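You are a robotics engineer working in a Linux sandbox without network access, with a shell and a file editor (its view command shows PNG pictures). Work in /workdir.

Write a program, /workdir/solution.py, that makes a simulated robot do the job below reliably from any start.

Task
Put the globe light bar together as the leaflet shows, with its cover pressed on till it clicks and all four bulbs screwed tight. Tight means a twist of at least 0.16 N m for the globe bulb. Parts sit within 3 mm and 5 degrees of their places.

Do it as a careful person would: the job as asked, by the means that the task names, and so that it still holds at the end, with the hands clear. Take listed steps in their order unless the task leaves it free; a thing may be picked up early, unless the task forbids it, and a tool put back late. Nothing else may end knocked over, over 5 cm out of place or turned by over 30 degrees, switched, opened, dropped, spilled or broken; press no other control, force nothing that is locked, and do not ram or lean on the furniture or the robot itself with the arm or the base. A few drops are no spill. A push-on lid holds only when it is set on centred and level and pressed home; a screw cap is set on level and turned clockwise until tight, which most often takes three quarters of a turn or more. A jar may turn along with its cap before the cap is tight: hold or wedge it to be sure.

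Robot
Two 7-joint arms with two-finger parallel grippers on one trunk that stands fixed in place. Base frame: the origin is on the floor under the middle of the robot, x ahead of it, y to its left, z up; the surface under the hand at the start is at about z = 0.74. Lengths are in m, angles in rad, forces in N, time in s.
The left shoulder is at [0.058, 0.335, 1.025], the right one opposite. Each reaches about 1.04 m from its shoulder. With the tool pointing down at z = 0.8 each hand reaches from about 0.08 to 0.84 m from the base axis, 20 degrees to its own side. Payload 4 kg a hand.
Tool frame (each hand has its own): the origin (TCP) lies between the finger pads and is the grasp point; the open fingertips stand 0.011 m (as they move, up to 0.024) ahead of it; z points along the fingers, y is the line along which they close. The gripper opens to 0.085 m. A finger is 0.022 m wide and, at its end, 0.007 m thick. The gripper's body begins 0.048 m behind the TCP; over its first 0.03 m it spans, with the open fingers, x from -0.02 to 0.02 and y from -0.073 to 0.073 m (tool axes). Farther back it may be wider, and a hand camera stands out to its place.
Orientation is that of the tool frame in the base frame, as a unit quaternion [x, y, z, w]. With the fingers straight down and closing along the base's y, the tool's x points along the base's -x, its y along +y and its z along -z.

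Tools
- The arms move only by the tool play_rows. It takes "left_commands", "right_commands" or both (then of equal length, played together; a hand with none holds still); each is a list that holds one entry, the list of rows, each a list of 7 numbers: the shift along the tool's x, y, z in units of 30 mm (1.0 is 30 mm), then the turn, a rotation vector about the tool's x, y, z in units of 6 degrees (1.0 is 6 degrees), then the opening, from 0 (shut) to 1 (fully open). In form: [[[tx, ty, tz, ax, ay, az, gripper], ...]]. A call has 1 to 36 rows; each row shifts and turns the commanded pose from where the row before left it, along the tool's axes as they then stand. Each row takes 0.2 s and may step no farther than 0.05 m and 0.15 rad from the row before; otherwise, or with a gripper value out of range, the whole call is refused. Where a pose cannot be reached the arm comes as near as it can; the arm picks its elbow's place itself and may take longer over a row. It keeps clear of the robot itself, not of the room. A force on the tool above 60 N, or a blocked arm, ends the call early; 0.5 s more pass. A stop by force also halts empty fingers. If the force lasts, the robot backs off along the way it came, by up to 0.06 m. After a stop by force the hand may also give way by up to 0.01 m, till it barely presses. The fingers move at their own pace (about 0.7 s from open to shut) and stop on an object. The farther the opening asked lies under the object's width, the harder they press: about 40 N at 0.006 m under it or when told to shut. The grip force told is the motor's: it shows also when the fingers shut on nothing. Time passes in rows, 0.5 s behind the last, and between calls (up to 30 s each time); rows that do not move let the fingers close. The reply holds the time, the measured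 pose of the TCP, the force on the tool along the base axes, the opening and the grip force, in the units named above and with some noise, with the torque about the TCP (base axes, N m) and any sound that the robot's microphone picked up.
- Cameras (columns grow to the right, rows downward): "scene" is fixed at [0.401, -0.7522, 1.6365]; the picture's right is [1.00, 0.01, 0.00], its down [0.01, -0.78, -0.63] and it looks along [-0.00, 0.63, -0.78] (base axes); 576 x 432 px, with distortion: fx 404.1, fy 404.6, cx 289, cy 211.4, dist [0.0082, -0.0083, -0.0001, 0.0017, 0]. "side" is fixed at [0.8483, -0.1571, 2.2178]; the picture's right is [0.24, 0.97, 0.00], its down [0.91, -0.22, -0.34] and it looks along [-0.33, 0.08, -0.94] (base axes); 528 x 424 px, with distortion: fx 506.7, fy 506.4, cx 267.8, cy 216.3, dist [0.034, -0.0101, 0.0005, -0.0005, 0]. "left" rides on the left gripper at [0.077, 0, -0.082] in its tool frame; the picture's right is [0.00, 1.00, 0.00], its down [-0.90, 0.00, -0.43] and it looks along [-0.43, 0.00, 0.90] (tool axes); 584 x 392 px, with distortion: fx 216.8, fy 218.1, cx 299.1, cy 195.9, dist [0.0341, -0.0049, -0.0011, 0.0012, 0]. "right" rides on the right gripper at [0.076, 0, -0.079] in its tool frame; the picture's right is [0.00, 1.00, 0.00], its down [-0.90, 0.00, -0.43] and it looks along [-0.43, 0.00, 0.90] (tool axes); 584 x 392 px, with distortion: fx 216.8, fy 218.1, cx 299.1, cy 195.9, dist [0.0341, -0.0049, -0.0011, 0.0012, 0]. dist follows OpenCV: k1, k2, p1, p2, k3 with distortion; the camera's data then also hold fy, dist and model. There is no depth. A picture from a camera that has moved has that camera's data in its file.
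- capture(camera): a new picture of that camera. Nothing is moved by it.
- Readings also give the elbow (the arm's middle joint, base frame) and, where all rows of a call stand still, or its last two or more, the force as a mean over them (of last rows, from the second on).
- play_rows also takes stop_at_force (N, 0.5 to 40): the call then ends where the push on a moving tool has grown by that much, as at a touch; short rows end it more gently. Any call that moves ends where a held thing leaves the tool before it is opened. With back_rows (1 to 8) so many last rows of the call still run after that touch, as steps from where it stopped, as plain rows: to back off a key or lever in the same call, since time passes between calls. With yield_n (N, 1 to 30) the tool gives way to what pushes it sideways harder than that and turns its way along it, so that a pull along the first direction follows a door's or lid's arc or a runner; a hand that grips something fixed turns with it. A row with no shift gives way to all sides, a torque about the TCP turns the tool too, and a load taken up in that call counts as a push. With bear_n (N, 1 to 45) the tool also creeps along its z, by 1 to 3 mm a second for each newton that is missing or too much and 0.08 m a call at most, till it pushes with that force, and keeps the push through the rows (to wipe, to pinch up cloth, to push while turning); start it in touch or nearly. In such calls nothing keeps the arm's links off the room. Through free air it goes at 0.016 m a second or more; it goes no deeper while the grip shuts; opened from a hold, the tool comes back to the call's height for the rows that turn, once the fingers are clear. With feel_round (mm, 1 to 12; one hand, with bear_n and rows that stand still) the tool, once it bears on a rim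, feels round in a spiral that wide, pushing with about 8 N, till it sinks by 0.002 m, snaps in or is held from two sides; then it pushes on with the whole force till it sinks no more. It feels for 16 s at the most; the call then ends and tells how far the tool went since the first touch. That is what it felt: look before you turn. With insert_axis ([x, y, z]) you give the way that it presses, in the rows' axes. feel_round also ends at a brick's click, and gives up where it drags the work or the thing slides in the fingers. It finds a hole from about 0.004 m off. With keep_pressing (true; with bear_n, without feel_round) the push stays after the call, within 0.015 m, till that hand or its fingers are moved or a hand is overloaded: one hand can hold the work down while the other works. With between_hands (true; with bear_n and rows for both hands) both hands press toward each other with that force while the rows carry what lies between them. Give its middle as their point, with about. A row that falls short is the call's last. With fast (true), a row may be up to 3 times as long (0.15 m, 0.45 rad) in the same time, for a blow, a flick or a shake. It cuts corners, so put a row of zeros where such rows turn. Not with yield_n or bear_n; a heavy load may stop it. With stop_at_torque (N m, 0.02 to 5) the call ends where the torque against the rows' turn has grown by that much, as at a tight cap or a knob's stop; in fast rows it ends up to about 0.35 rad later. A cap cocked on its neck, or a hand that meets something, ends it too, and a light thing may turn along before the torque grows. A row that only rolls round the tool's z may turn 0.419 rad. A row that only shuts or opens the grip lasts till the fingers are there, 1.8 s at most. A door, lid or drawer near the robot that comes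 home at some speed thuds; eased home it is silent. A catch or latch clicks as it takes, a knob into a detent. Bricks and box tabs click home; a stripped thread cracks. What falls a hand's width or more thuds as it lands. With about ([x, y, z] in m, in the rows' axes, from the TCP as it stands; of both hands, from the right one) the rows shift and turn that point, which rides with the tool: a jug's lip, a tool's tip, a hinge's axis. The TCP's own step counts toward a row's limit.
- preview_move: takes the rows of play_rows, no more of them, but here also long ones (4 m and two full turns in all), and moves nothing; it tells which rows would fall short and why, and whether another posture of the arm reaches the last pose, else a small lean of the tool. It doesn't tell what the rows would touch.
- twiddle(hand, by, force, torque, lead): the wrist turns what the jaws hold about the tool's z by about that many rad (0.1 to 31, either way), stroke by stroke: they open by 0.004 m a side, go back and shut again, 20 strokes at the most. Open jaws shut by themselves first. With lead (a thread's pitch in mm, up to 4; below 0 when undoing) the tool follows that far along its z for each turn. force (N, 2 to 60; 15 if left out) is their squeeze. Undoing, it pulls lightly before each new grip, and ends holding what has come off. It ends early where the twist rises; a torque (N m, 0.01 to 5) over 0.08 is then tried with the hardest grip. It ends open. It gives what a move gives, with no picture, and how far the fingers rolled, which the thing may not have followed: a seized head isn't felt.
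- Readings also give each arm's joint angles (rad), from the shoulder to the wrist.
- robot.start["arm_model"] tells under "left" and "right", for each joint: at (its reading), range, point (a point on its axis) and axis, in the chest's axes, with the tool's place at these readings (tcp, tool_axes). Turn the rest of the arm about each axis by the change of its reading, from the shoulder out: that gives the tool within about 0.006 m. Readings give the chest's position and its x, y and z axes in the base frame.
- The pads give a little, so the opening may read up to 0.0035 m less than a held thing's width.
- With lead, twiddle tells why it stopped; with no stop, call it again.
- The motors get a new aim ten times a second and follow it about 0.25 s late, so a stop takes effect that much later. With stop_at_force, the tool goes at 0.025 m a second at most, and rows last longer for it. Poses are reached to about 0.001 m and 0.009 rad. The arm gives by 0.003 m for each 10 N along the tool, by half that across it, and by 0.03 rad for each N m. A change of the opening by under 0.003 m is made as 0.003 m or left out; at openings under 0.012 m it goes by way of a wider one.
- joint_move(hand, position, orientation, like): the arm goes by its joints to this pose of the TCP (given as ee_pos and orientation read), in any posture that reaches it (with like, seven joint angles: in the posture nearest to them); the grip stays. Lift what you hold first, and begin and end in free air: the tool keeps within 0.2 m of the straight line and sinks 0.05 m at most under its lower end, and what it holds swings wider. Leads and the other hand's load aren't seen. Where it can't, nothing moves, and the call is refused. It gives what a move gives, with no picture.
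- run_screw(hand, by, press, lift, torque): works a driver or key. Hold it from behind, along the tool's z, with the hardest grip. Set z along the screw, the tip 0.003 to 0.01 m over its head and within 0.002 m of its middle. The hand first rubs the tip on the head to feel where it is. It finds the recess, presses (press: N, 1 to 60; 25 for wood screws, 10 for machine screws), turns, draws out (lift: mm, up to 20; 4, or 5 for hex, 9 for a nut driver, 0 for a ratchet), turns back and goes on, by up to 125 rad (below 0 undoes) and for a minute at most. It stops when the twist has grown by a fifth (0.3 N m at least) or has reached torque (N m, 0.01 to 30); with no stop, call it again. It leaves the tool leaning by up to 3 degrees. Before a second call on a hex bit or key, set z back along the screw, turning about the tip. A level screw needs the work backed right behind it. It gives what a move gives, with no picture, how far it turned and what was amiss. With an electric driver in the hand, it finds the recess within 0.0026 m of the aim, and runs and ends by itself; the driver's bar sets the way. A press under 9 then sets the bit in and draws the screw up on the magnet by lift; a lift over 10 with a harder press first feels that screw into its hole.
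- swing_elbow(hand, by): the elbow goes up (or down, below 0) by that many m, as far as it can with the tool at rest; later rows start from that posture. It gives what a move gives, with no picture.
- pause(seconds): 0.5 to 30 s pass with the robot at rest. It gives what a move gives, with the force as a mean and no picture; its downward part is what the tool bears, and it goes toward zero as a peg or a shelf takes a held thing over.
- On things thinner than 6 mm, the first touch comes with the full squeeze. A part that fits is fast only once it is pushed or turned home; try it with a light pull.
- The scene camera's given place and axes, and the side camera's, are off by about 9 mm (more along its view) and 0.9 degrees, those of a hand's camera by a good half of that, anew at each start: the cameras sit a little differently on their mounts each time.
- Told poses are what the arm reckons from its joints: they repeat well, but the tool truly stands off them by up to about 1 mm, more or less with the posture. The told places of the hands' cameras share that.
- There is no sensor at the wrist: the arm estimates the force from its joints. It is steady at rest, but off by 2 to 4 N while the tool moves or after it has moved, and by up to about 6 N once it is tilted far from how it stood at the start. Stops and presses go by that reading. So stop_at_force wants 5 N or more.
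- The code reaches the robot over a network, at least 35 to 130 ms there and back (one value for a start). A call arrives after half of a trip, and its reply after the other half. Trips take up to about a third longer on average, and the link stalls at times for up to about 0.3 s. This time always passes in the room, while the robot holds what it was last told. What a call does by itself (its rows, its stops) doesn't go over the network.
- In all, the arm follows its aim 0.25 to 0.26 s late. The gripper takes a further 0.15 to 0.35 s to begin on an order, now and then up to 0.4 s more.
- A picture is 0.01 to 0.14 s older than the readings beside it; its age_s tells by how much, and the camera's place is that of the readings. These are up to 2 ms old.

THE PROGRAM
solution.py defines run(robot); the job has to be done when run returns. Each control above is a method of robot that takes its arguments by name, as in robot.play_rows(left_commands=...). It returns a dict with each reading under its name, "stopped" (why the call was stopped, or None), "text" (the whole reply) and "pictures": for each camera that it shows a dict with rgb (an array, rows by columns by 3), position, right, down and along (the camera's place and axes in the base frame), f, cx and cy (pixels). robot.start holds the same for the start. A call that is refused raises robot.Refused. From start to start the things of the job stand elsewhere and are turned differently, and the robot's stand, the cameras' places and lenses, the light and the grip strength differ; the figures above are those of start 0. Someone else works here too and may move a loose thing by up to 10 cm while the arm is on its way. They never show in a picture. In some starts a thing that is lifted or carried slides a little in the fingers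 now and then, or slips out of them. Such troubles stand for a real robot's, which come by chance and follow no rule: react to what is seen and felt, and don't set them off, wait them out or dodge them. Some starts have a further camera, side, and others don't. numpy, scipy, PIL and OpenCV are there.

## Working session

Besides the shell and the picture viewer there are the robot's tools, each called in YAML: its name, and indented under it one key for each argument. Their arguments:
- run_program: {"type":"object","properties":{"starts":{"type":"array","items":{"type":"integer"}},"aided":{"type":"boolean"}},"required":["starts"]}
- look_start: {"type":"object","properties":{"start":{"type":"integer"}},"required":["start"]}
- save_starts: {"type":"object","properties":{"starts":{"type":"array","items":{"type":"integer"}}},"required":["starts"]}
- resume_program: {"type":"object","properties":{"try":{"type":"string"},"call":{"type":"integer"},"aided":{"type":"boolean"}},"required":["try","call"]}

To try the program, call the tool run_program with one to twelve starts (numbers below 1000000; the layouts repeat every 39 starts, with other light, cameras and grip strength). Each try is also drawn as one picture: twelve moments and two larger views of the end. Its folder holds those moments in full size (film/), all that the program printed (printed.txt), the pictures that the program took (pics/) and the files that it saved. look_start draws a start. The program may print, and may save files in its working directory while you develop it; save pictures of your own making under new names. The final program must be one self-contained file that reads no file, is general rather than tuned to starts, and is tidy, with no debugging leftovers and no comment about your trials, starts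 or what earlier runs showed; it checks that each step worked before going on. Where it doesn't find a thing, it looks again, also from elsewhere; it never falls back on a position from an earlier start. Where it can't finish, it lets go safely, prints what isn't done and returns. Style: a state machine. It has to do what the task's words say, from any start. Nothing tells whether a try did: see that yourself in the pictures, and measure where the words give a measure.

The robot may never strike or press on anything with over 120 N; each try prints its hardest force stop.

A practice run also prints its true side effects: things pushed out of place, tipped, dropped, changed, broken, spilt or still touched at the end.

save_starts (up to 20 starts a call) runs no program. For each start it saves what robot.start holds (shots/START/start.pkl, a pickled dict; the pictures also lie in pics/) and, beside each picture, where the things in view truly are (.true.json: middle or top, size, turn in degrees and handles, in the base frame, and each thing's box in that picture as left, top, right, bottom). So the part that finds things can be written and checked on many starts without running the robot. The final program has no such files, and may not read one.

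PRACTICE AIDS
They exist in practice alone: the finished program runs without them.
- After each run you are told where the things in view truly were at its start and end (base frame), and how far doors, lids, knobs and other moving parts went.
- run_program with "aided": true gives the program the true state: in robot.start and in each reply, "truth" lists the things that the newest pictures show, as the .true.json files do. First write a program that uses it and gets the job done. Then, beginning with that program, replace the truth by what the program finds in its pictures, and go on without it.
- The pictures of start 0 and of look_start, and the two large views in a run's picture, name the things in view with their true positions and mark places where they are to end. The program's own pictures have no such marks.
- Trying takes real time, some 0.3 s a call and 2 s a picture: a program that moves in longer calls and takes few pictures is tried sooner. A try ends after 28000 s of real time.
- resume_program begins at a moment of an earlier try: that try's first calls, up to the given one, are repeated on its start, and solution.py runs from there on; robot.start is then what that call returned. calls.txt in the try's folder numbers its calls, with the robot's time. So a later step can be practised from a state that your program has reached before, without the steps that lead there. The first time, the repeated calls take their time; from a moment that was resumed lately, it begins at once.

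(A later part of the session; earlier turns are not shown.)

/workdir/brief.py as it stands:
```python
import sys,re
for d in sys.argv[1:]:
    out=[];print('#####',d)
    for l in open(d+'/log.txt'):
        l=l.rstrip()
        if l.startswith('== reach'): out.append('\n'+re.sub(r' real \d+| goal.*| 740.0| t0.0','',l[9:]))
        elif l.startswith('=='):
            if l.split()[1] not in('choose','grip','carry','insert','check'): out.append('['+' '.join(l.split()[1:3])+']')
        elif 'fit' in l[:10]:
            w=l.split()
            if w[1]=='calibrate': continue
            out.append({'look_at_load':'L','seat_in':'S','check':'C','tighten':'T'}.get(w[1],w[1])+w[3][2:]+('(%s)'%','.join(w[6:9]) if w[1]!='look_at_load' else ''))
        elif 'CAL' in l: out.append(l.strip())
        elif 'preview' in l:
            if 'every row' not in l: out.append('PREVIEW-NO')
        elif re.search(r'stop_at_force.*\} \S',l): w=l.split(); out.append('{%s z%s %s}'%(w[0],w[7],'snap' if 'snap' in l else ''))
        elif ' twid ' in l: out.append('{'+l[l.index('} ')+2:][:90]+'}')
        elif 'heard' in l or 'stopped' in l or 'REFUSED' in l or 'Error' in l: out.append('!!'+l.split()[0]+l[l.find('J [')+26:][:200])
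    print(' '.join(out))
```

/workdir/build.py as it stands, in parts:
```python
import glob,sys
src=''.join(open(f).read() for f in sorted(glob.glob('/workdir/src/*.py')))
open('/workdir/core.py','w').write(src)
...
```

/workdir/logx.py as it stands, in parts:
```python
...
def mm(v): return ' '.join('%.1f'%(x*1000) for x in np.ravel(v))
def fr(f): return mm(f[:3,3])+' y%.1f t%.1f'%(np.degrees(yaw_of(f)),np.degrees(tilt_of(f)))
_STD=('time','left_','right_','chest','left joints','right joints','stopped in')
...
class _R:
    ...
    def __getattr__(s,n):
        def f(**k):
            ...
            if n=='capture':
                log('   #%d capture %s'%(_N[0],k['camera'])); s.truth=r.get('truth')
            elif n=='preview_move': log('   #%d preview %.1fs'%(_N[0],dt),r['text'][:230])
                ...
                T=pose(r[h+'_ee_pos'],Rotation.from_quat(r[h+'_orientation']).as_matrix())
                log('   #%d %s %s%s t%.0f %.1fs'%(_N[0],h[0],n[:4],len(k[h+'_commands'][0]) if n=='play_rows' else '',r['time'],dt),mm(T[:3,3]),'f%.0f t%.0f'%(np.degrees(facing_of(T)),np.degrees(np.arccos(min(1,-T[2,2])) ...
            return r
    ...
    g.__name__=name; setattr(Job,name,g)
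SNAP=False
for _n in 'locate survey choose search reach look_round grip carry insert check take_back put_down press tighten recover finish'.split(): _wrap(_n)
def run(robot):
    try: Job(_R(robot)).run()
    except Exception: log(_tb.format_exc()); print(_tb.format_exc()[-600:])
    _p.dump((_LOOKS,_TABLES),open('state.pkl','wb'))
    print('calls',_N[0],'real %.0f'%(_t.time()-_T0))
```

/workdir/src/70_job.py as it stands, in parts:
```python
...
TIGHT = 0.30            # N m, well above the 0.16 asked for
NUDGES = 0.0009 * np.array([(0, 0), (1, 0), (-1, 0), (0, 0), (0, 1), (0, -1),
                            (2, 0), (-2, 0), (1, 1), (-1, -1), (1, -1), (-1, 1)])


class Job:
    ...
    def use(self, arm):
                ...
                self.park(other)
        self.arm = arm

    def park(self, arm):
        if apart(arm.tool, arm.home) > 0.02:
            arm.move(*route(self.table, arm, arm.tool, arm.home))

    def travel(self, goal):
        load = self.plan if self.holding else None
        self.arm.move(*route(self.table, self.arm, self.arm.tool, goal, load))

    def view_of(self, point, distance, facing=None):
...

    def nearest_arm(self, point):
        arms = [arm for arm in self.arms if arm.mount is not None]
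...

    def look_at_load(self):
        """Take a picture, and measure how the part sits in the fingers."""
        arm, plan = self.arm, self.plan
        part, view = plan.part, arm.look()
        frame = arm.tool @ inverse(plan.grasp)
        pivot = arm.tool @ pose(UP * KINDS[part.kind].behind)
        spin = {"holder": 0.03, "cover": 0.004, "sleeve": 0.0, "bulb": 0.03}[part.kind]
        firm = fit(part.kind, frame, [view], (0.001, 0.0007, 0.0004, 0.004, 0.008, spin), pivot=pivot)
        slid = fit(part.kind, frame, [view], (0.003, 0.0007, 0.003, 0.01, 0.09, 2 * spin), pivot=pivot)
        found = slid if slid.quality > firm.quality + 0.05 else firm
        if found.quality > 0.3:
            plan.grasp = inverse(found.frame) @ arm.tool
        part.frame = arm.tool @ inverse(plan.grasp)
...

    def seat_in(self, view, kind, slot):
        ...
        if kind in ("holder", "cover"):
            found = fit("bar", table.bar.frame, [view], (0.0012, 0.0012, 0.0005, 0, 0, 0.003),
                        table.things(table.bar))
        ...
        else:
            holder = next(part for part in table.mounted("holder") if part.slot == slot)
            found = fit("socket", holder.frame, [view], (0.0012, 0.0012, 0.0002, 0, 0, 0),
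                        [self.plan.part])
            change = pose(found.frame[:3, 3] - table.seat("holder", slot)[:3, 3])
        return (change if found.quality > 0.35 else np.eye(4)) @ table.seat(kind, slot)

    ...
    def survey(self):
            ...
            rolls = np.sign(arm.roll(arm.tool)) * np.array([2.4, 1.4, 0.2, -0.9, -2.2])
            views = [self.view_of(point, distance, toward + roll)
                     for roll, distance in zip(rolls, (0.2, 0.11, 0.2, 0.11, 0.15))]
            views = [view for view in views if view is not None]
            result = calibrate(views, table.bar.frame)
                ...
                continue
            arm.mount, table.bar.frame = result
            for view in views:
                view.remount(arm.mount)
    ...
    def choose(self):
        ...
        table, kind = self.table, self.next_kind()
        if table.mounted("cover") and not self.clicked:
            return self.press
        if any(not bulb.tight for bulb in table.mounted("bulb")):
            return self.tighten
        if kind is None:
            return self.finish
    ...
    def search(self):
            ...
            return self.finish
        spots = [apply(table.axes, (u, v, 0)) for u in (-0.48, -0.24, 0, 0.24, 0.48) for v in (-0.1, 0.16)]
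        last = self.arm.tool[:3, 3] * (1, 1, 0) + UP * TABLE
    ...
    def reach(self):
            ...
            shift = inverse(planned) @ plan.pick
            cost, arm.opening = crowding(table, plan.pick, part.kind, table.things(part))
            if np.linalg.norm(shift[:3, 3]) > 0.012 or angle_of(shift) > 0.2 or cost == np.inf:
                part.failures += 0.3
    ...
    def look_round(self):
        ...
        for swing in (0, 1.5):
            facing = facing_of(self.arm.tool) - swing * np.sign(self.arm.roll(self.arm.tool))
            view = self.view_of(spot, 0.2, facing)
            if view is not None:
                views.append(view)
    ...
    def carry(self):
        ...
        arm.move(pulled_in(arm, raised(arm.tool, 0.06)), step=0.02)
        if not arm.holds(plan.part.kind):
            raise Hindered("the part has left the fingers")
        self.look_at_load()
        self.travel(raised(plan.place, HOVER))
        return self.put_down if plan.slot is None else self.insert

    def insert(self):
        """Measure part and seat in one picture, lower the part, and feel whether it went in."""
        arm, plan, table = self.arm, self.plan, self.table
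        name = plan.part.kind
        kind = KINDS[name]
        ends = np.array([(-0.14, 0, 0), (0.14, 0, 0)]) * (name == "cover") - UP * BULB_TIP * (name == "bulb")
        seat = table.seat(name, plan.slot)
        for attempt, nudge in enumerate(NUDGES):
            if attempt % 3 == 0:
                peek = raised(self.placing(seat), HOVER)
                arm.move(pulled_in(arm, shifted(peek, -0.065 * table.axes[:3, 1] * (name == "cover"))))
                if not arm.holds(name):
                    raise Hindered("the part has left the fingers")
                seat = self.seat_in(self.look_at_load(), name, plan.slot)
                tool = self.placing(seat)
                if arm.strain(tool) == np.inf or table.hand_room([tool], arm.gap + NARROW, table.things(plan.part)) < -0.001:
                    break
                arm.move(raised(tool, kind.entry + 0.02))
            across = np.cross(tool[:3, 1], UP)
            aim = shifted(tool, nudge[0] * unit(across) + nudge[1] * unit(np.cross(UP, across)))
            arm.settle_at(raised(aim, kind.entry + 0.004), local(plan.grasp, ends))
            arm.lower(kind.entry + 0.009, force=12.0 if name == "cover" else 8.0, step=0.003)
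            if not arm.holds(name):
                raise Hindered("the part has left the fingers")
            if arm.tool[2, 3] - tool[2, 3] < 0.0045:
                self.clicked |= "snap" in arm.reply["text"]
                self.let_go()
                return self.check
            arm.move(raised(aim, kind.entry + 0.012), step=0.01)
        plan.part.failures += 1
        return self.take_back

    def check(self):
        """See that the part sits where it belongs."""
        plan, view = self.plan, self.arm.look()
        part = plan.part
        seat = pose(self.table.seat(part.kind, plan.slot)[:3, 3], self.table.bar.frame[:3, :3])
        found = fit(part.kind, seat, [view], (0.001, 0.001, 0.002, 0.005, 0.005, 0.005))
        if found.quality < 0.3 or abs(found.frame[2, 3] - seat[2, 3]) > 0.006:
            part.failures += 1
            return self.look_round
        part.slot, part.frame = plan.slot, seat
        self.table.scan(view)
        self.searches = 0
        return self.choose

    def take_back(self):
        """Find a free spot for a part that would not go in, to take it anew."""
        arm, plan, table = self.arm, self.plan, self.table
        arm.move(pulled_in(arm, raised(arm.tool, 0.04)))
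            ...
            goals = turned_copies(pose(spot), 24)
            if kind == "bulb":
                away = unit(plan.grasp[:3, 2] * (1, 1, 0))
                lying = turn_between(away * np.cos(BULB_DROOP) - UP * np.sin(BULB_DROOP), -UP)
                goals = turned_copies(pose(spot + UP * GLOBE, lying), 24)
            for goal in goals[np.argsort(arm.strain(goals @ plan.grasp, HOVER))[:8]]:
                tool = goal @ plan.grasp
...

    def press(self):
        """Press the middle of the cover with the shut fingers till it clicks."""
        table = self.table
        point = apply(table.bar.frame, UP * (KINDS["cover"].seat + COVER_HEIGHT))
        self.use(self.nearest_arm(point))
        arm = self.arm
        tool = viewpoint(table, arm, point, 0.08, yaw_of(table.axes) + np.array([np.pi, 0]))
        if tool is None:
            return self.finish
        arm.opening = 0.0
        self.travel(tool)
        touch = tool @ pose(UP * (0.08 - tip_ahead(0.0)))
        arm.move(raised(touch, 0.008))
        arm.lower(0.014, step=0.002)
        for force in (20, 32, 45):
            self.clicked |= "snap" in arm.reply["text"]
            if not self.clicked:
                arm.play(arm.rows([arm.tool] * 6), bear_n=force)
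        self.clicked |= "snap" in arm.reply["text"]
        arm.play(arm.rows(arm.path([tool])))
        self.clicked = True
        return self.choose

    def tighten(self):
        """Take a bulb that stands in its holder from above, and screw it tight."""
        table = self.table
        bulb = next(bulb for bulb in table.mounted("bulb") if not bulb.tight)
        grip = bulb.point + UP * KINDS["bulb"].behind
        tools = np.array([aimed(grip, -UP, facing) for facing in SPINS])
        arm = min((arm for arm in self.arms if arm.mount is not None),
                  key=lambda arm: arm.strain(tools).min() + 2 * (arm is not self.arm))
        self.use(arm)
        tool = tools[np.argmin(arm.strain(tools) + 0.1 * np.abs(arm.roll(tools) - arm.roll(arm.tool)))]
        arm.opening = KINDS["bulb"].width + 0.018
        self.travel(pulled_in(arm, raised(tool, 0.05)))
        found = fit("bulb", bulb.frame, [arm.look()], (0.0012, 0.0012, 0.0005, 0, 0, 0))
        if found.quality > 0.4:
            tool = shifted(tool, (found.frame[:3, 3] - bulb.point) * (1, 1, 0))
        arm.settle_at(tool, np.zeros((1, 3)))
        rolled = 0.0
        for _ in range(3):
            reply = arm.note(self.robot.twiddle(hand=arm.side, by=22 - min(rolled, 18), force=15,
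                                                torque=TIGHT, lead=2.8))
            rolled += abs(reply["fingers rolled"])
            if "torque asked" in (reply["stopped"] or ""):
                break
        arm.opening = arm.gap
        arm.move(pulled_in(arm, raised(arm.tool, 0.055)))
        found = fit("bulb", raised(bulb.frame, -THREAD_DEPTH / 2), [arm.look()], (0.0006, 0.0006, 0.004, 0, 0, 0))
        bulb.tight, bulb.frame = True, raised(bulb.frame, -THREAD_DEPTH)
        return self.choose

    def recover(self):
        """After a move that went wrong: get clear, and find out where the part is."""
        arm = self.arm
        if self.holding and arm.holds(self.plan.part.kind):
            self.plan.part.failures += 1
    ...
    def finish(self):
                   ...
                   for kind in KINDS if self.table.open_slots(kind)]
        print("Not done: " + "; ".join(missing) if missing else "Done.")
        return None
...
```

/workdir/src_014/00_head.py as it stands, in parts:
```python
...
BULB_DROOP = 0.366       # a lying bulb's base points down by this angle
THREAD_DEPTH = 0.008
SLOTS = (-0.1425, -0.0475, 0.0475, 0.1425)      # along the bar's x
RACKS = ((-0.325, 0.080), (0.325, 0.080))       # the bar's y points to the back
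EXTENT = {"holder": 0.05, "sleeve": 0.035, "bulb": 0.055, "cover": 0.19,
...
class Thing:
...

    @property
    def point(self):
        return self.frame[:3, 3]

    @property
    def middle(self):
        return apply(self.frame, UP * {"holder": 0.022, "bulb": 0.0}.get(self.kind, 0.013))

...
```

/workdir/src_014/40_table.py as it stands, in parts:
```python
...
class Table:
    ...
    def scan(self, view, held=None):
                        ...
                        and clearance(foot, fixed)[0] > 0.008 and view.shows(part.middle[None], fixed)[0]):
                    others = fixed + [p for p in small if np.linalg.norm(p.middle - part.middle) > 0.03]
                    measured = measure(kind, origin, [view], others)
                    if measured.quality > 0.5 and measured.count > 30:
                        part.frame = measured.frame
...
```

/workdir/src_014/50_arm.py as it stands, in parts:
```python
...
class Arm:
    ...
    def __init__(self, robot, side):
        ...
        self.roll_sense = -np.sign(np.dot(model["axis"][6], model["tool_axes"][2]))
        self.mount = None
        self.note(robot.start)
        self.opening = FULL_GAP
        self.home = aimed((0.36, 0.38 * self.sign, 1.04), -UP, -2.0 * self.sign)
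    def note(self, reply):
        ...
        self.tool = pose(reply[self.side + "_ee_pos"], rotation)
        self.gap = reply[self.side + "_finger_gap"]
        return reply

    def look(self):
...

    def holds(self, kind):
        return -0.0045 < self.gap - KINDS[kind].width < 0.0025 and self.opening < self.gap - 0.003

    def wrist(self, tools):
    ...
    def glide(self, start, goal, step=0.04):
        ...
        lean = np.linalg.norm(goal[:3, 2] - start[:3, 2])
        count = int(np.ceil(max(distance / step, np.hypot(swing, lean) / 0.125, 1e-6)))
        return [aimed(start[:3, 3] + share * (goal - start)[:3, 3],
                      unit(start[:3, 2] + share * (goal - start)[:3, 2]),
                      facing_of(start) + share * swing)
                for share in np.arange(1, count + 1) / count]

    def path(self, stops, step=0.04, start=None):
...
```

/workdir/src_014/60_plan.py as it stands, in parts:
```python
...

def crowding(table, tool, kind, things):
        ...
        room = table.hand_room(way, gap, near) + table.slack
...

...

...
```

View /workdir/v/m2.png

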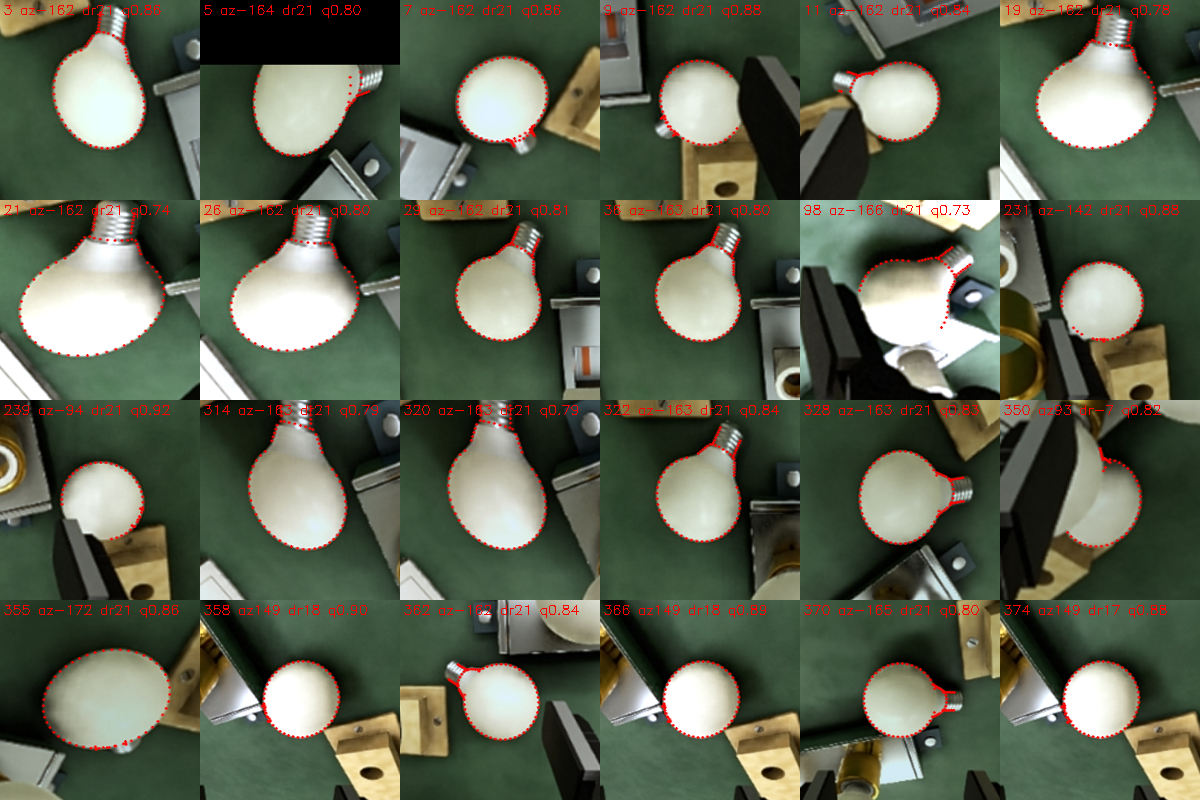

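```bash
cd /workdir && cp -r src src_015 && python3 - <<'E'
def sub(p,*pairs):
    p='/workdir/src/'+p; s=open(p).read()
    for a,b in zip(pairs[::2],pairs[1::2]):
        assert s.count(a)==1,(p,a,s.count(a)); s=s.replace(a,b)
    open(p,'w').write(s)
import inspect
open('/workdir/ed.py','w').write('''def sub(p,*pairs):
    p='/workdir/src/'+p; s=open(p).read()
    for a,b in zip(pairs[::2],pairs[1::2]):
        assert s.count(a)==1,(p,a,s.count(a)); s=s.replace(a,b)
    open(p,'w').write(s)
def method(p,name,text):
    """replace a def (method or function) by name"""
    import re
    p='/workdir/src/'+p; s=open(p).read()
    m=re.search(r'^( *)def %s\\('%name,s,re.M); ind=m.group(1)
    e=re.search(r'\\n+(?=^ {0,%d}[^ \\n)])|\\n+\\Z'%len(ind),s[m.end():],re.M)
    s=s[:m.start()]+text.strip('\\n')+s[m.end()+e.start():]
    open(p,'w').write(s)
''')
from ed import *
method('30_find.py','measure','''
def measure(kind, origin, view, others, known=()):
    """Fit a part that stands, or a bulb that lies, near this origin.

    Where a bulb's base is out of sight, the direction known for it is kept.
    """
    if kind == "sleeve":
        return fit(kind, pose(origin), [view], (0.002, 0.002, 0, 0, 0, 0), others)
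    if kind == "holder":
        return max((fit(kind, flat_pose(*origin, yaw), [view], (0.002, 0.002, 0, 0, 0, 0.15), others)
                    for yaw in np.arange(4) * np.pi / 8), key=lambda found: found.evidence)
    globe = fit("globe", pose(origin), [view], (0.002, 0.002, 0, 0, 0, 0), others).frame[:3, 3]
    kept = [-part.frame[:3, 2] for part in known if part.kind == "bulb"]
    fits = []
    for bonus, ways in ((3, kept), (0, bulb_directions(view, globe, others))):
        for way in ways:
            propped = -way[2] < np.sin(BULB_DROOP) - 0.01
            found = fit(kind, bulb_frame(globe, way), [view], (0.0005, 0.0005, 0, 0, 0.04 * propped, 0.05),
                        others, flat_pose(*globe, np.arctan2(way[1], way[0])))
            fits.append((found.evidence + bonus, found))
    return max(fits, key=lambda item: item[0])[1]
''')
sub('40_table.py','''                    others = fixed + [p for p in small if np.linalg.norm(p.middle - part.middle) > 0.03]
                    measured = measure(kind, origin, [view], others)
''','''                    same = [p for p in small if np.linalg.norm(p.middle - part.middle) < 0.03]
                    measured = measure(kind, origin, view, self.things(held, *same), same)
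''')
sub('50_arm.py','''        self.mount = None
        self.note(robot.start)
''','''        self.mount = None       # how its camera truly sits, once calibrated
        self.bar = None         # the bar's frame as this arm reckons it
        self.heard_snap = False
        self.note(robot.start)
''','''        self.gap = reply[self.side + "_finger_gap"]
''','''        self.gap = reply[self.side + "_finger_gap"]
        self.heard_snap |= "snap" in reply["text"]
''','''    def holds(self, kind):
        return -0.0045 < self.gap - KINDS[kind].width < 0.0025 and self.opening < self.gap - 0.003
''','''    @property
    def gripping(self):
        return self.gap > self.opening + 0.003

    def holds(self, kind):
        return self.gripping and -0.0045 < self.gap - KINDS[kind].width < 0.0025
''','''        count = int(np.ceil(max(distance / step, np.hypot(swing, lean) / 0.125, 1e-6)))
        return [aimed(start[:3, 3] + share * (goal - start)[:3, 3],
                      unit(start[:3, 2] + share * (goal - start)[:3, 2]),
                      facing_of(start) + share * swing)
                for share in np.arange(1, count + 1) / count]
''','''        for count in itertools.count(int(max(distance / step, np.hypot(swing, lean) / 0.13)) + 1):
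            poses = [aimed(start[:3, 3] + share * (goal - start)[:3, 3],
                           unit(start[:3, 2] + share * (goal - start)[:3, 2]),
                           facing_of(start) + share * swing)
                     for share in np.arange(1, count + 1) / count]
            if max(angle_of(inverse(a) @ b) for a, b in zip([start] + poses, poses)) < 0.14:
                return poses
''')
sub('60_plan.py','''        way = np.array(arm.path(ends[1:], start=ends[0]))
        if np.linalg.norm(arm.wrist(way), axis=1).max() > 0.731:
            ends = [pulled_in(arm, end) for end in ends]
            way = np.array(arm.path(ends[1:], start=ends[0]))
''','''        ends = [pulled_in(arm, end) for end in ends]
        way = np.array([ends[0], *arm.path(ends[1:], start=ends[0])])
''','''    frames = turned_copies(pose(spot + UP * GLOBE, part.frame[:3, :3]), 16)
''','''    frames = turned_copies(pose(spot + UP * GLOBE, laid_down(part.frame)), 16)
''','''def resting_frames(part, spot, arm):''','''def laid_down(bulb):
    """The rotation of a bulb, tipped so that its base rests on the table."""
    level = unit(bulb[:3, 2] * (1, 1, 0))
    return turn_between(bulb[:3, 2], level * np.cos(BULB_DROOP) + UP * np.sin(BULB_DROOP)) @ bulb[:3, :3]


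def resting_frames(part, spot, arm):''')

sub('70_job.py','''NUDGES = 0.0009 * np.array([(0, 0), (1, 0), (-1, 0), (0, 0), (0, 1), (0, -1),
                            (2, 0), (-2, 0), (1, 1), (-1, -1), (1, -1), (-1, 1)])
''','''# Where a part does not go in, it is tried aside: along the pads, across them, and turned.
NUDGES = np.array([(0, 0, 0), (1, 0, 0), (-1, 0, 0), (0, 0, 0), (0, 1, 0), (0, -1, 0),
                   (2, 0, 1), (-2, 0, -1), (0, 0, 1), (0, 0, -1), (1, -1, 0), (-1, 1, 0)])
''','''        self.arm = arm

    def park''','''        self.arm = arm
        if arm.bar is not None:
            self.table.bar.frame = arm.bar

    def park''','''        self.arm.move(*route(self.table, self.arm, self.arm.tool, goal, load))
''','''        stops = route(self.table, self.arm, self.arm.tool, goal, load)
        self.arm.move(*stops, step=0.025 if self.holding else 0.04)
''','''        found = slid if slid.quality > firm.quality + 0.05 else firm
        if found.quality > 0.3:
''','''        found = slid if slid.quality > max(firm.quality + 0.1, 0.5) else firm
        if found.quality > 0.4:
''','''(0.0012, 0.0012, 0.0005, 0, 0, 0.003)''','''(0.0012, 0.0012, 0.0005, 0, 0, 0.005)''',
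'''            holder = next(part for part in table.mounted("holder") if part.slot == slot)
            found = fit("socket", holder.frame, [view], (0.0012, 0.0012, 0.0002, 0, 0, 0),
                        [self.plan.part])
            change = pose(found.frame[:3, 3] - table.seat("holder", slot)[:3, 3])
''','''            holder = table.seat("holder", slot)
            found = fit("socket", holder, [view], (0.0012, 0.0012, 0.0002, 0, 0, 0), [self.plan.part])
            change = found.frame @ inverse(holder)
''','''"cover": 0.004, "sleeve"''','''"cover": 0.006, "sleeve"''',
'''        arm, plan = self.arm, self.plan
        part, view = plan.part, arm.look()
''','''        arm, plan = self.arm, self.plan
        self.expect_load()
        part, view = plan.part, arm.look()
''','''    def look_at_load(self):''','''    def expect_load(self):
        if not self.arm.holds(self.plan.part.kind):
            raise Hindered(f"the {self.plan.part.kind} is not in the fingers as it was")

    def look_at_load(self):''','''        if not arm.holds(plan.part.kind):
            raise Hindered("the part has left the fingers")
        self.look_at_load()
''','''        self.look_at_load()
''',
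'''            views = [self.view_of(point, distance, toward + roll)
                     for roll, distance in zip(rolls, (0.2, 0.11, 0.2, 0.11, 0.15))]
''','''            views = [self.view_of(point + along * side * table.axes[:3, 0], distance, toward + roll)
                     for roll, distance, along in zip(rolls, (0.2, 0.11, 0.18, 0.11, 0.15),
                                                      (0, 0.07, -0.13, -0.13, 0.07))]
''','''            arm.mount, table.bar.frame = result
''','''            arm.mount, arm.bar = result
            table.bar.frame = arm.bar
''','''            cost, arm.opening = crowding(table, plan.pick, part.kind, table.things(part))
''','''            cost, arm.opening = crowding(table, plan.pick, part.kind, table.things(part), 0.001)
''','''        spots = [apply(table.axes, (u, v, 0)) for u in''','''        for part in table.loose():
            part.failures /= 2
        spots = [apply(table.axes, (u, v, 0)) for u in''',
'''        if self.holding and arm.holds(self.plan.part.kind):''','''        if self.holding and arm.gripping:''')
sub('60_plan.py','def crowding(table, tool, kind, things):','def crowding(table, tool, kind, things, slack=0.0):',
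'near) + table.slack','near) + table.slack + slack')
method('70_job.py','insert','''
    def insert(self):
        """Measure part and seat in one picture, lower the part, and feel whether it went in."""
        arm, plan, table = self.arm, self.plan, self.table
        name = plan.part.kind
        kind, is_cover = KINDS[name], name == "cover"
        ends = np.array([(-0.14, 0, 0), (0.14, 0, 0)]) * is_cover - UP * BULB_TIP * (name == "bulb")
        seat = table.seat(name, plan.slot)
        for attempt, (along, across, turned) in enumerate(NUDGES):
            if attempt % 3 == 0:
                above = pulled_in(arm, raised(self.placing(seat), HOVER))
                aside = [shifted(above, -0.065 * table.axes[:3, 1])] * is_cover
                arm.move(above, *aside, step=0.025)
                seat = self.seat_in(self.look_at_load(), name, plan.slot)
                tool = self.placing(seat)
                if (arm.strain(tool) == np.inf
                        or table.hand_room([tool], arm.gap + NARROW, table.things(plan.part)) < -0.001):
                    break
                arm.move(*[above] * is_cover, raised(tool, kind.entry + 0.02), step=0.025)
            pads = unit(np.cross(tool[:3, 1], UP))
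            aim = self.placing(shifted(seat, 0.0008 * (along * pads + across * np.cross(UP, pads)))
                               @ flat_pose(0, 0, 0, turned * (0.005 if is_cover else 0.025)))
            arm.settle_at(raised(aim, kind.entry + 0.004), local(plan.grasp, ends))
            arm.heard_snap = False
            arm.lower(kind.entry + 0.011, force=12.0 if is_cover else 8.0, step=0.003)
            self.expect_load()
            if arm.tool[2, 3] - tool[2, 3] < 0.0045:
                self.let_go()
                self.clicked |= is_cover and arm.heard_snap
                return self.check
            arm.move(raised(aim, kind.entry + 0.012), step=0.01)
        plan.part.failures += 1
        return self.take_back
''')
method('70_job.py','check','''
    def check(self):
        """See that the part sits where it belongs, if need be from other sides too."""
        plan, table = self.plan, self.table
        part, seat = plan.part, table.seat(plan.part.kind, plan.slot)
        for swing in (None, 1.2, 2.4):
            view = self.arm.look() if swing is None else self.view_from_aside(part.point, 0.13, swing)
            if view is None:
                continue
            found = fit(part.kind, seat, [view], (0.001, 0.001, 0.002, 0.005, 0.005, 0.005))
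            if found.quality > 0.35 and abs(found.frame[2, 3] - seat[2, 3]) < 0.005:
                part.slot, part.frame, part.failures = plan.slot, seat, 0
                table.scan(view)
                self.searches = 0
                return self.choose
        return self.look_round
''')
sub('70_job.py','''    def nearest_arm(self, point):''','''    def view_from_aside(self, point, distance, swing):
        """A picture of a point with the hand turned by that much, the way it has room to turn."""
        arm = self.arm
        return self.view_of(point, distance, facing_of(arm.tool) - swing * np.sign(arm.roll(arm.tool)))

    def nearest_arm(self, point):''','''            facing = facing_of(self.arm.tool) - swing * np.sign(self.arm.roll(self.arm.tool))
            view = self.view_of(spot, 0.2, facing)
''','''            view = self.view_from_aside(spot, 0.2, swing)
''','''            if kind == "bulb":
                away = unit(plan.grasp[:3, 2] * (1, 1, 0))
                lying = turn_between(away * np.cos(BULB_DROOP) - UP * np.sin(BULB_DROOP), -UP)
                goals = turned_copies(pose(spot + UP * GLOBE, lying), 24)
''','''            if kind == "bulb":
                away = unit(plan.grasp[:3, 2] * (1, 1, 0))
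                lying = turn_between(away * np.cos(BULB_DROOP) - UP * np.sin(BULB_DROOP), -UP)
                goals = turned_copies(pose(spot + UP * GLOBE, lying), 24)
''','''        if table.mounted("cover") and not self.clicked:
            return self.press
        if any(not bulb.tight for bulb in table.mounted("bulb")):
            return self.tighten
''','''        if not self.clicked and any(cover.failures < 3 for cover in table.mounted("cover")):
            return self.press
        if any(not bulb.tight and bulb.failures < 3 for bulb in table.mounted("bulb")):
            return self.tighten
''')
method('70_job.py','press','''
    def press(self):
        """Press the cover with the shut fingers till it clicks: in its middle, else toward its ends."""
        table = self.table
        cover = table.mounted("cover")[0]
        point = apply(cover.frame, ((0, -0.095, 0.095)[int(cover.failures)], 0, COVER_HEIGHT))
        cover.failures += 1
        self.use(self.nearest_arm(point))
        arm = self.arm
        tool = viewpoint(table, arm, point, 0.08, yaw_of(table.axes) + np.array([np.pi, 0]))
        if tool is None:
            return self.choose
        arm.opening, arm.heard_snap = 0.0, False
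        self.travel(tool)
        touch = tool @ pose(UP * (0.08 - tip_ahead(0.0)))
        arm.move(raised(touch, 0.03))
        arm.lower(0.036, step=0.003)
        too_high = arm.tool[2, 3] - touch[2, 3] > 0.006
        for force in () if too_high else (20, 32, 45):
            if not arm.heard_snap:
                arm.play(arm.rows([arm.tool] * 6), bear_n=force)
        arm.play(arm.rows(arm.path([tool])))
        self.clicked = arm.heard_snap
        if too_high:
            cover.slot, cover.frame = None, raised(cover.frame, 0.006)
        return self.choose
''')
method('70_job.py','tighten','''
    def tighten(self):
        """Take a bulb that stands in its holder from above, and screw it in till the twist is reached."""
        table = self.table
        bulb = next(bulb for bulb in table.mounted("bulb") if not bulb.tight and bulb.failures < 3)
        bulb.failures += 1
        tools = np.array([aimed(bulb.point + UP * KINDS["bulb"].behind, -UP, facing) for facing in SPINS])
        arm = min((arm for arm in self.arms if arm.mount is not None),
                  key=lambda arm: arm.strain(tools).min() + 2 * (arm is not self.arm))
        self.use(arm)
        tool = tools[np.argmin(arm.strain(tools) + 0.1 * np.abs(arm.roll(tools) - arm.roll(arm.tool)))]
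        above = pulled_in(arm, raised(tool, 0.05))
        arm.opening = KINDS["bulb"].width + 0.018
        self.travel(above)
        before = fit("bulb", bulb.frame, [arm.look()], (0.0012, 0.0012, 0.0005, 0, 0, 0))
        if before.quality > 0.4:
            tool = shifted(tool, (before.frame[:3, 3] - bulb.point) * (1, 1, 0))
        arm.settle_at(tool, np.zeros((1, 3)))
        rolled, reached = 0.0, False
        while not reached and rolled < 30:
            reply = arm.note(self.robot.twiddle(hand=arm.side, by=22 - min(rolled, 18), force=15,
                                                torque=TIGHT, lead=THREAD_PITCH * 1000))
            rolled += max(abs(reply["fingers rolled"]), 2)
            reached = "torque asked" in (reply["stopped"] or "")
        arm.opening = arm.gap
        arm.move(above)
        after = fit("bulb", raised(before.frame, -THREAD_DEPTH / 2), [arm.look()],
                    (0.0003, 0.0003, 0.004, 0, 0, 0))
        sunk = table.seat("bulb", bulb.slot)[2, 3] - after.frame[2, 3]
        bulb.tight = reached and (rolled > 15 or sunk > 0.7 * THREAD_DEPTH)
        bulb.frame = raised(table.seat("bulb", bulb.slot), -np.clip(sunk, 0, THREAD_DEPTH))
        return self.choose
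''')
sub('00_head.py','THREAD_DEPTH = 0.008\n','THREAD_DEPTH = 0.008\nTHREAD_PITCH = 0.0028\n')
sub('70_job.py','''        print("Not done: "''','''        missing += ["the cover has not clicked" for _ in self.table.mounted("cover") if not self.clicked]
        missing += ["a bulb is not tight" for bulb in self.table.mounted("bulb") if not bulb.tight]
        print("Not done: "''')
E
sed -i 's/measure(.bulb.,f\[:3,3\]+(.0007,-.0007,0),\[v\],others)/measure("bulb",f[:3,3]+(.0007,-.0007,0),v,others)/' t_bulb.py; python3 build.py; python3 t_bulb.py; python3 -c "
import json;print(json.load(open('/workdir/shots/5/pics/000_scene.true.json'))['things'][1])"; grep -n "stopped in" -m3 runs/01[0-3]*/printed.txt runs/00*/printed.txt | cut -c1-250 | head -3
```

```text
88 bad 4 t 0.0897363695231351
{'name': 'brass sleeve', 'centre': [0.493, 0.145, 0.753], 'size': [0.036, 0.036, 0.026], 'yaw': -71.0, 'tilt': 0, 'foot_top_z': [0.74, 0.766], 'box': [314, 254, 334, 278]}
runs/006_start0/printed.txt:35:STOP stopped in row 8 (right hand): the force on the tool changed by as much as was asked; the commanded pose now lies on the row's line, as far along as the tool got
runs/006_start0/printed.txt:37:   >> stopped in row 8 (right hand): the force on the tool changed by as much as was asked; the commanded pose now lies on the row's line, as far along as the tool got
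```

```bash
cd /workdir && python3 - <<'E'
s=open('logx.py').read()
s=s.replace("log('   #%d capture %s'%(_N[0],k['camera'])); s.truth=r.get('truth')","log('   #%d capture %s'%(_N[0],k['camera']),*[l for l in r['text'].split('\\n') if 'heard' in l]); _TRUTH[_N[0]]=r.get('truth')")
s=s.replace("_N=[0]\n","_N=[0]; _TRUTH={}\n")
s=s.replace("' | '.join(x)[:300])","' | '.join(x)[:300],'STOP:'+r['stopped'][:110] if r['stopped'] and n=='play_rows' else '')")
s=s.replace("_p.dump((_LOOKS,_TABLES),","_p.dump((_LOOKS,_TABLES,_TRUTH),")
s=s.replace("def fr(f): return mm(f[:3,3])+' y%.1f t%.1f'%(np.degrees(yaw_of(f)),np.degrees(tilt_of(f)))",
"def fr(f): return mm(f[:3,3])+' y%.1f t%.1f'%(np.degrees(yaw_of(f) if tilt_of(f)<.5 else np.arctan2(-f[1,2],-f[0,2])),np.degrees(tilt_of(f)))")
s=s.replace("SNAP=False\n","""SNAP=False
_NAME={'holder':'porcelain lampholder','cover':'chrome cover','sleeve':'brass sleeve','bulb':'globe bulb'}
_MID={'holder':.022,'cover':.0105,'sleeve':.013,'bulb':-.0135}
_lal=Job.look_at_load
def look_at_load(self):
    v=_lal(self); p=self.plan.part; T=_TRUTH.get(_N[0])
    if T:
        T=T['things'] if isinstance(T,dict) else T
        c=apply(p.frame,UP*_MID[p.kind]); L=[t for t in T if t['name']==_NAME[p.kind]]
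        if L:
            t=min(L,key=lambda t:np.linalg.norm(t['centre']-c))
            log('      truth-est',p.kind,mm(t['centre']-c),'tilt %s est %.0f'%(t['tilt'],np.degrees(tilt_of(p.frame))),'yaw %s est %.1f'%(t['yaw'],np.degrees(yaw_of(p.frame))))
    return v
Job.look_at_load=look_at_load
""")
open('logx.py','w').write(s)
open('brief.py','w').write(r'''import sys,re
for d in sys.argv[1:]:
    d=d if d.startswith('runs') else 'runs/'+d
    out=[];print('##',d[5:],open(d+'/printed.txt').read().strip().replace('\n',' / ')[:400]); st=''; cal=[]
    for l in open(d+'/log.txt'):
        l=l.rstrip(); w=l.split()
        if not w: continue
        if l.startswith('=='):
            st=w[1]
            if st=='reach': out.append('|%s %s%s%s'%(w[2],w[5][0].upper(),w[6][0],w[13].replace('None','>'))); 
            elif st=='carry': out.append('^')
            elif st not in('choose','grip','insert','check','locate','survey','put_down','tighten'): out.append('[%s%s]'%(st,w[2]))
        elif w[0]=='fit':
            q=float(w[3][1:])
            if w[1]=='check' and q<.45 or w[1]=='seat_in' and q<.5: out.append('%s%.2f'%(w[1][0].upper(),q))
        elif w[0]=='truth-est':
            if w[1]!='bulb' and max(abs(float(x)) for x in w[2:5])>2.2: out.append('ERR(%s)'%','.join(w[2:5]))
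        elif 'CAL' in l: cal.append(re.findall(r'y-?[\d.]+|None',l)[-1])
        elif 'preview' in l:
            if 'every row' not in l: out.append('noprev')
        elif 'stop_at_force' in l and st=='insert': out.append('v')
        elif ' twid ' in l: out.append('t%.0f'%float(re.search(r'rolled: (-?[\d.]+)',l).group(1))+('!' if 'torque asked' in l else '?' if 'stopped' in l else ''))
        elif 'STOP' in l and not (st in('press','put_down') and 'as much as was asked' in l): out.append('STOP'+w[0])
        elif 'REFUSED' in l or 'Error' in l: out.append('!!'+l.strip()[:100])
        if 'heard' in l: out.append(re.search(r'heard: *(\w+)',l).group(1).upper()+(re.search(r"bear_n': (\d+)",l).group(1) if 'bear_n' in l else w[0]))
    s=' '.join(out); s=re.sub(r'(?<=[\^v]) v','v',s); s=re.sub(r'(?<=[\^v]) v','v',s).replace(' ^','^')
    print(' '.join(cal),s)
''')
E
python3 build.py logx.py; python3 -m pyflakes core.py 2>&1 | head; python3 brief.py 015_start7
```

```text
python3.13: No module named pyflakes
## 015_start7 press: the arm fell short / Done. / calls 412 real 963
y-90.0 y-89.9 |#33 Lb> |#37 Lb>^ |#55 Rs>^ |#72 Rh3^v |#94 Lh0^v |#114 Lh1^v |#136 Rh2^vvv |#165 Rc0^v [press#184] [recover#185] [press#186] SNAP20 |#193 Ls0^v |#213 Ls1^v |#233 Rs3^v C0.41 |#252 Rs2^ S0.00 vv |#276 Rb3^v t18 t1! |#305 Lb0^v t18 t1! |#334 Lb1^v t17 t2! |#363 Rb> |#367 Rb>^ |#384 Rb2^v t14 t5! [finish#411]
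```

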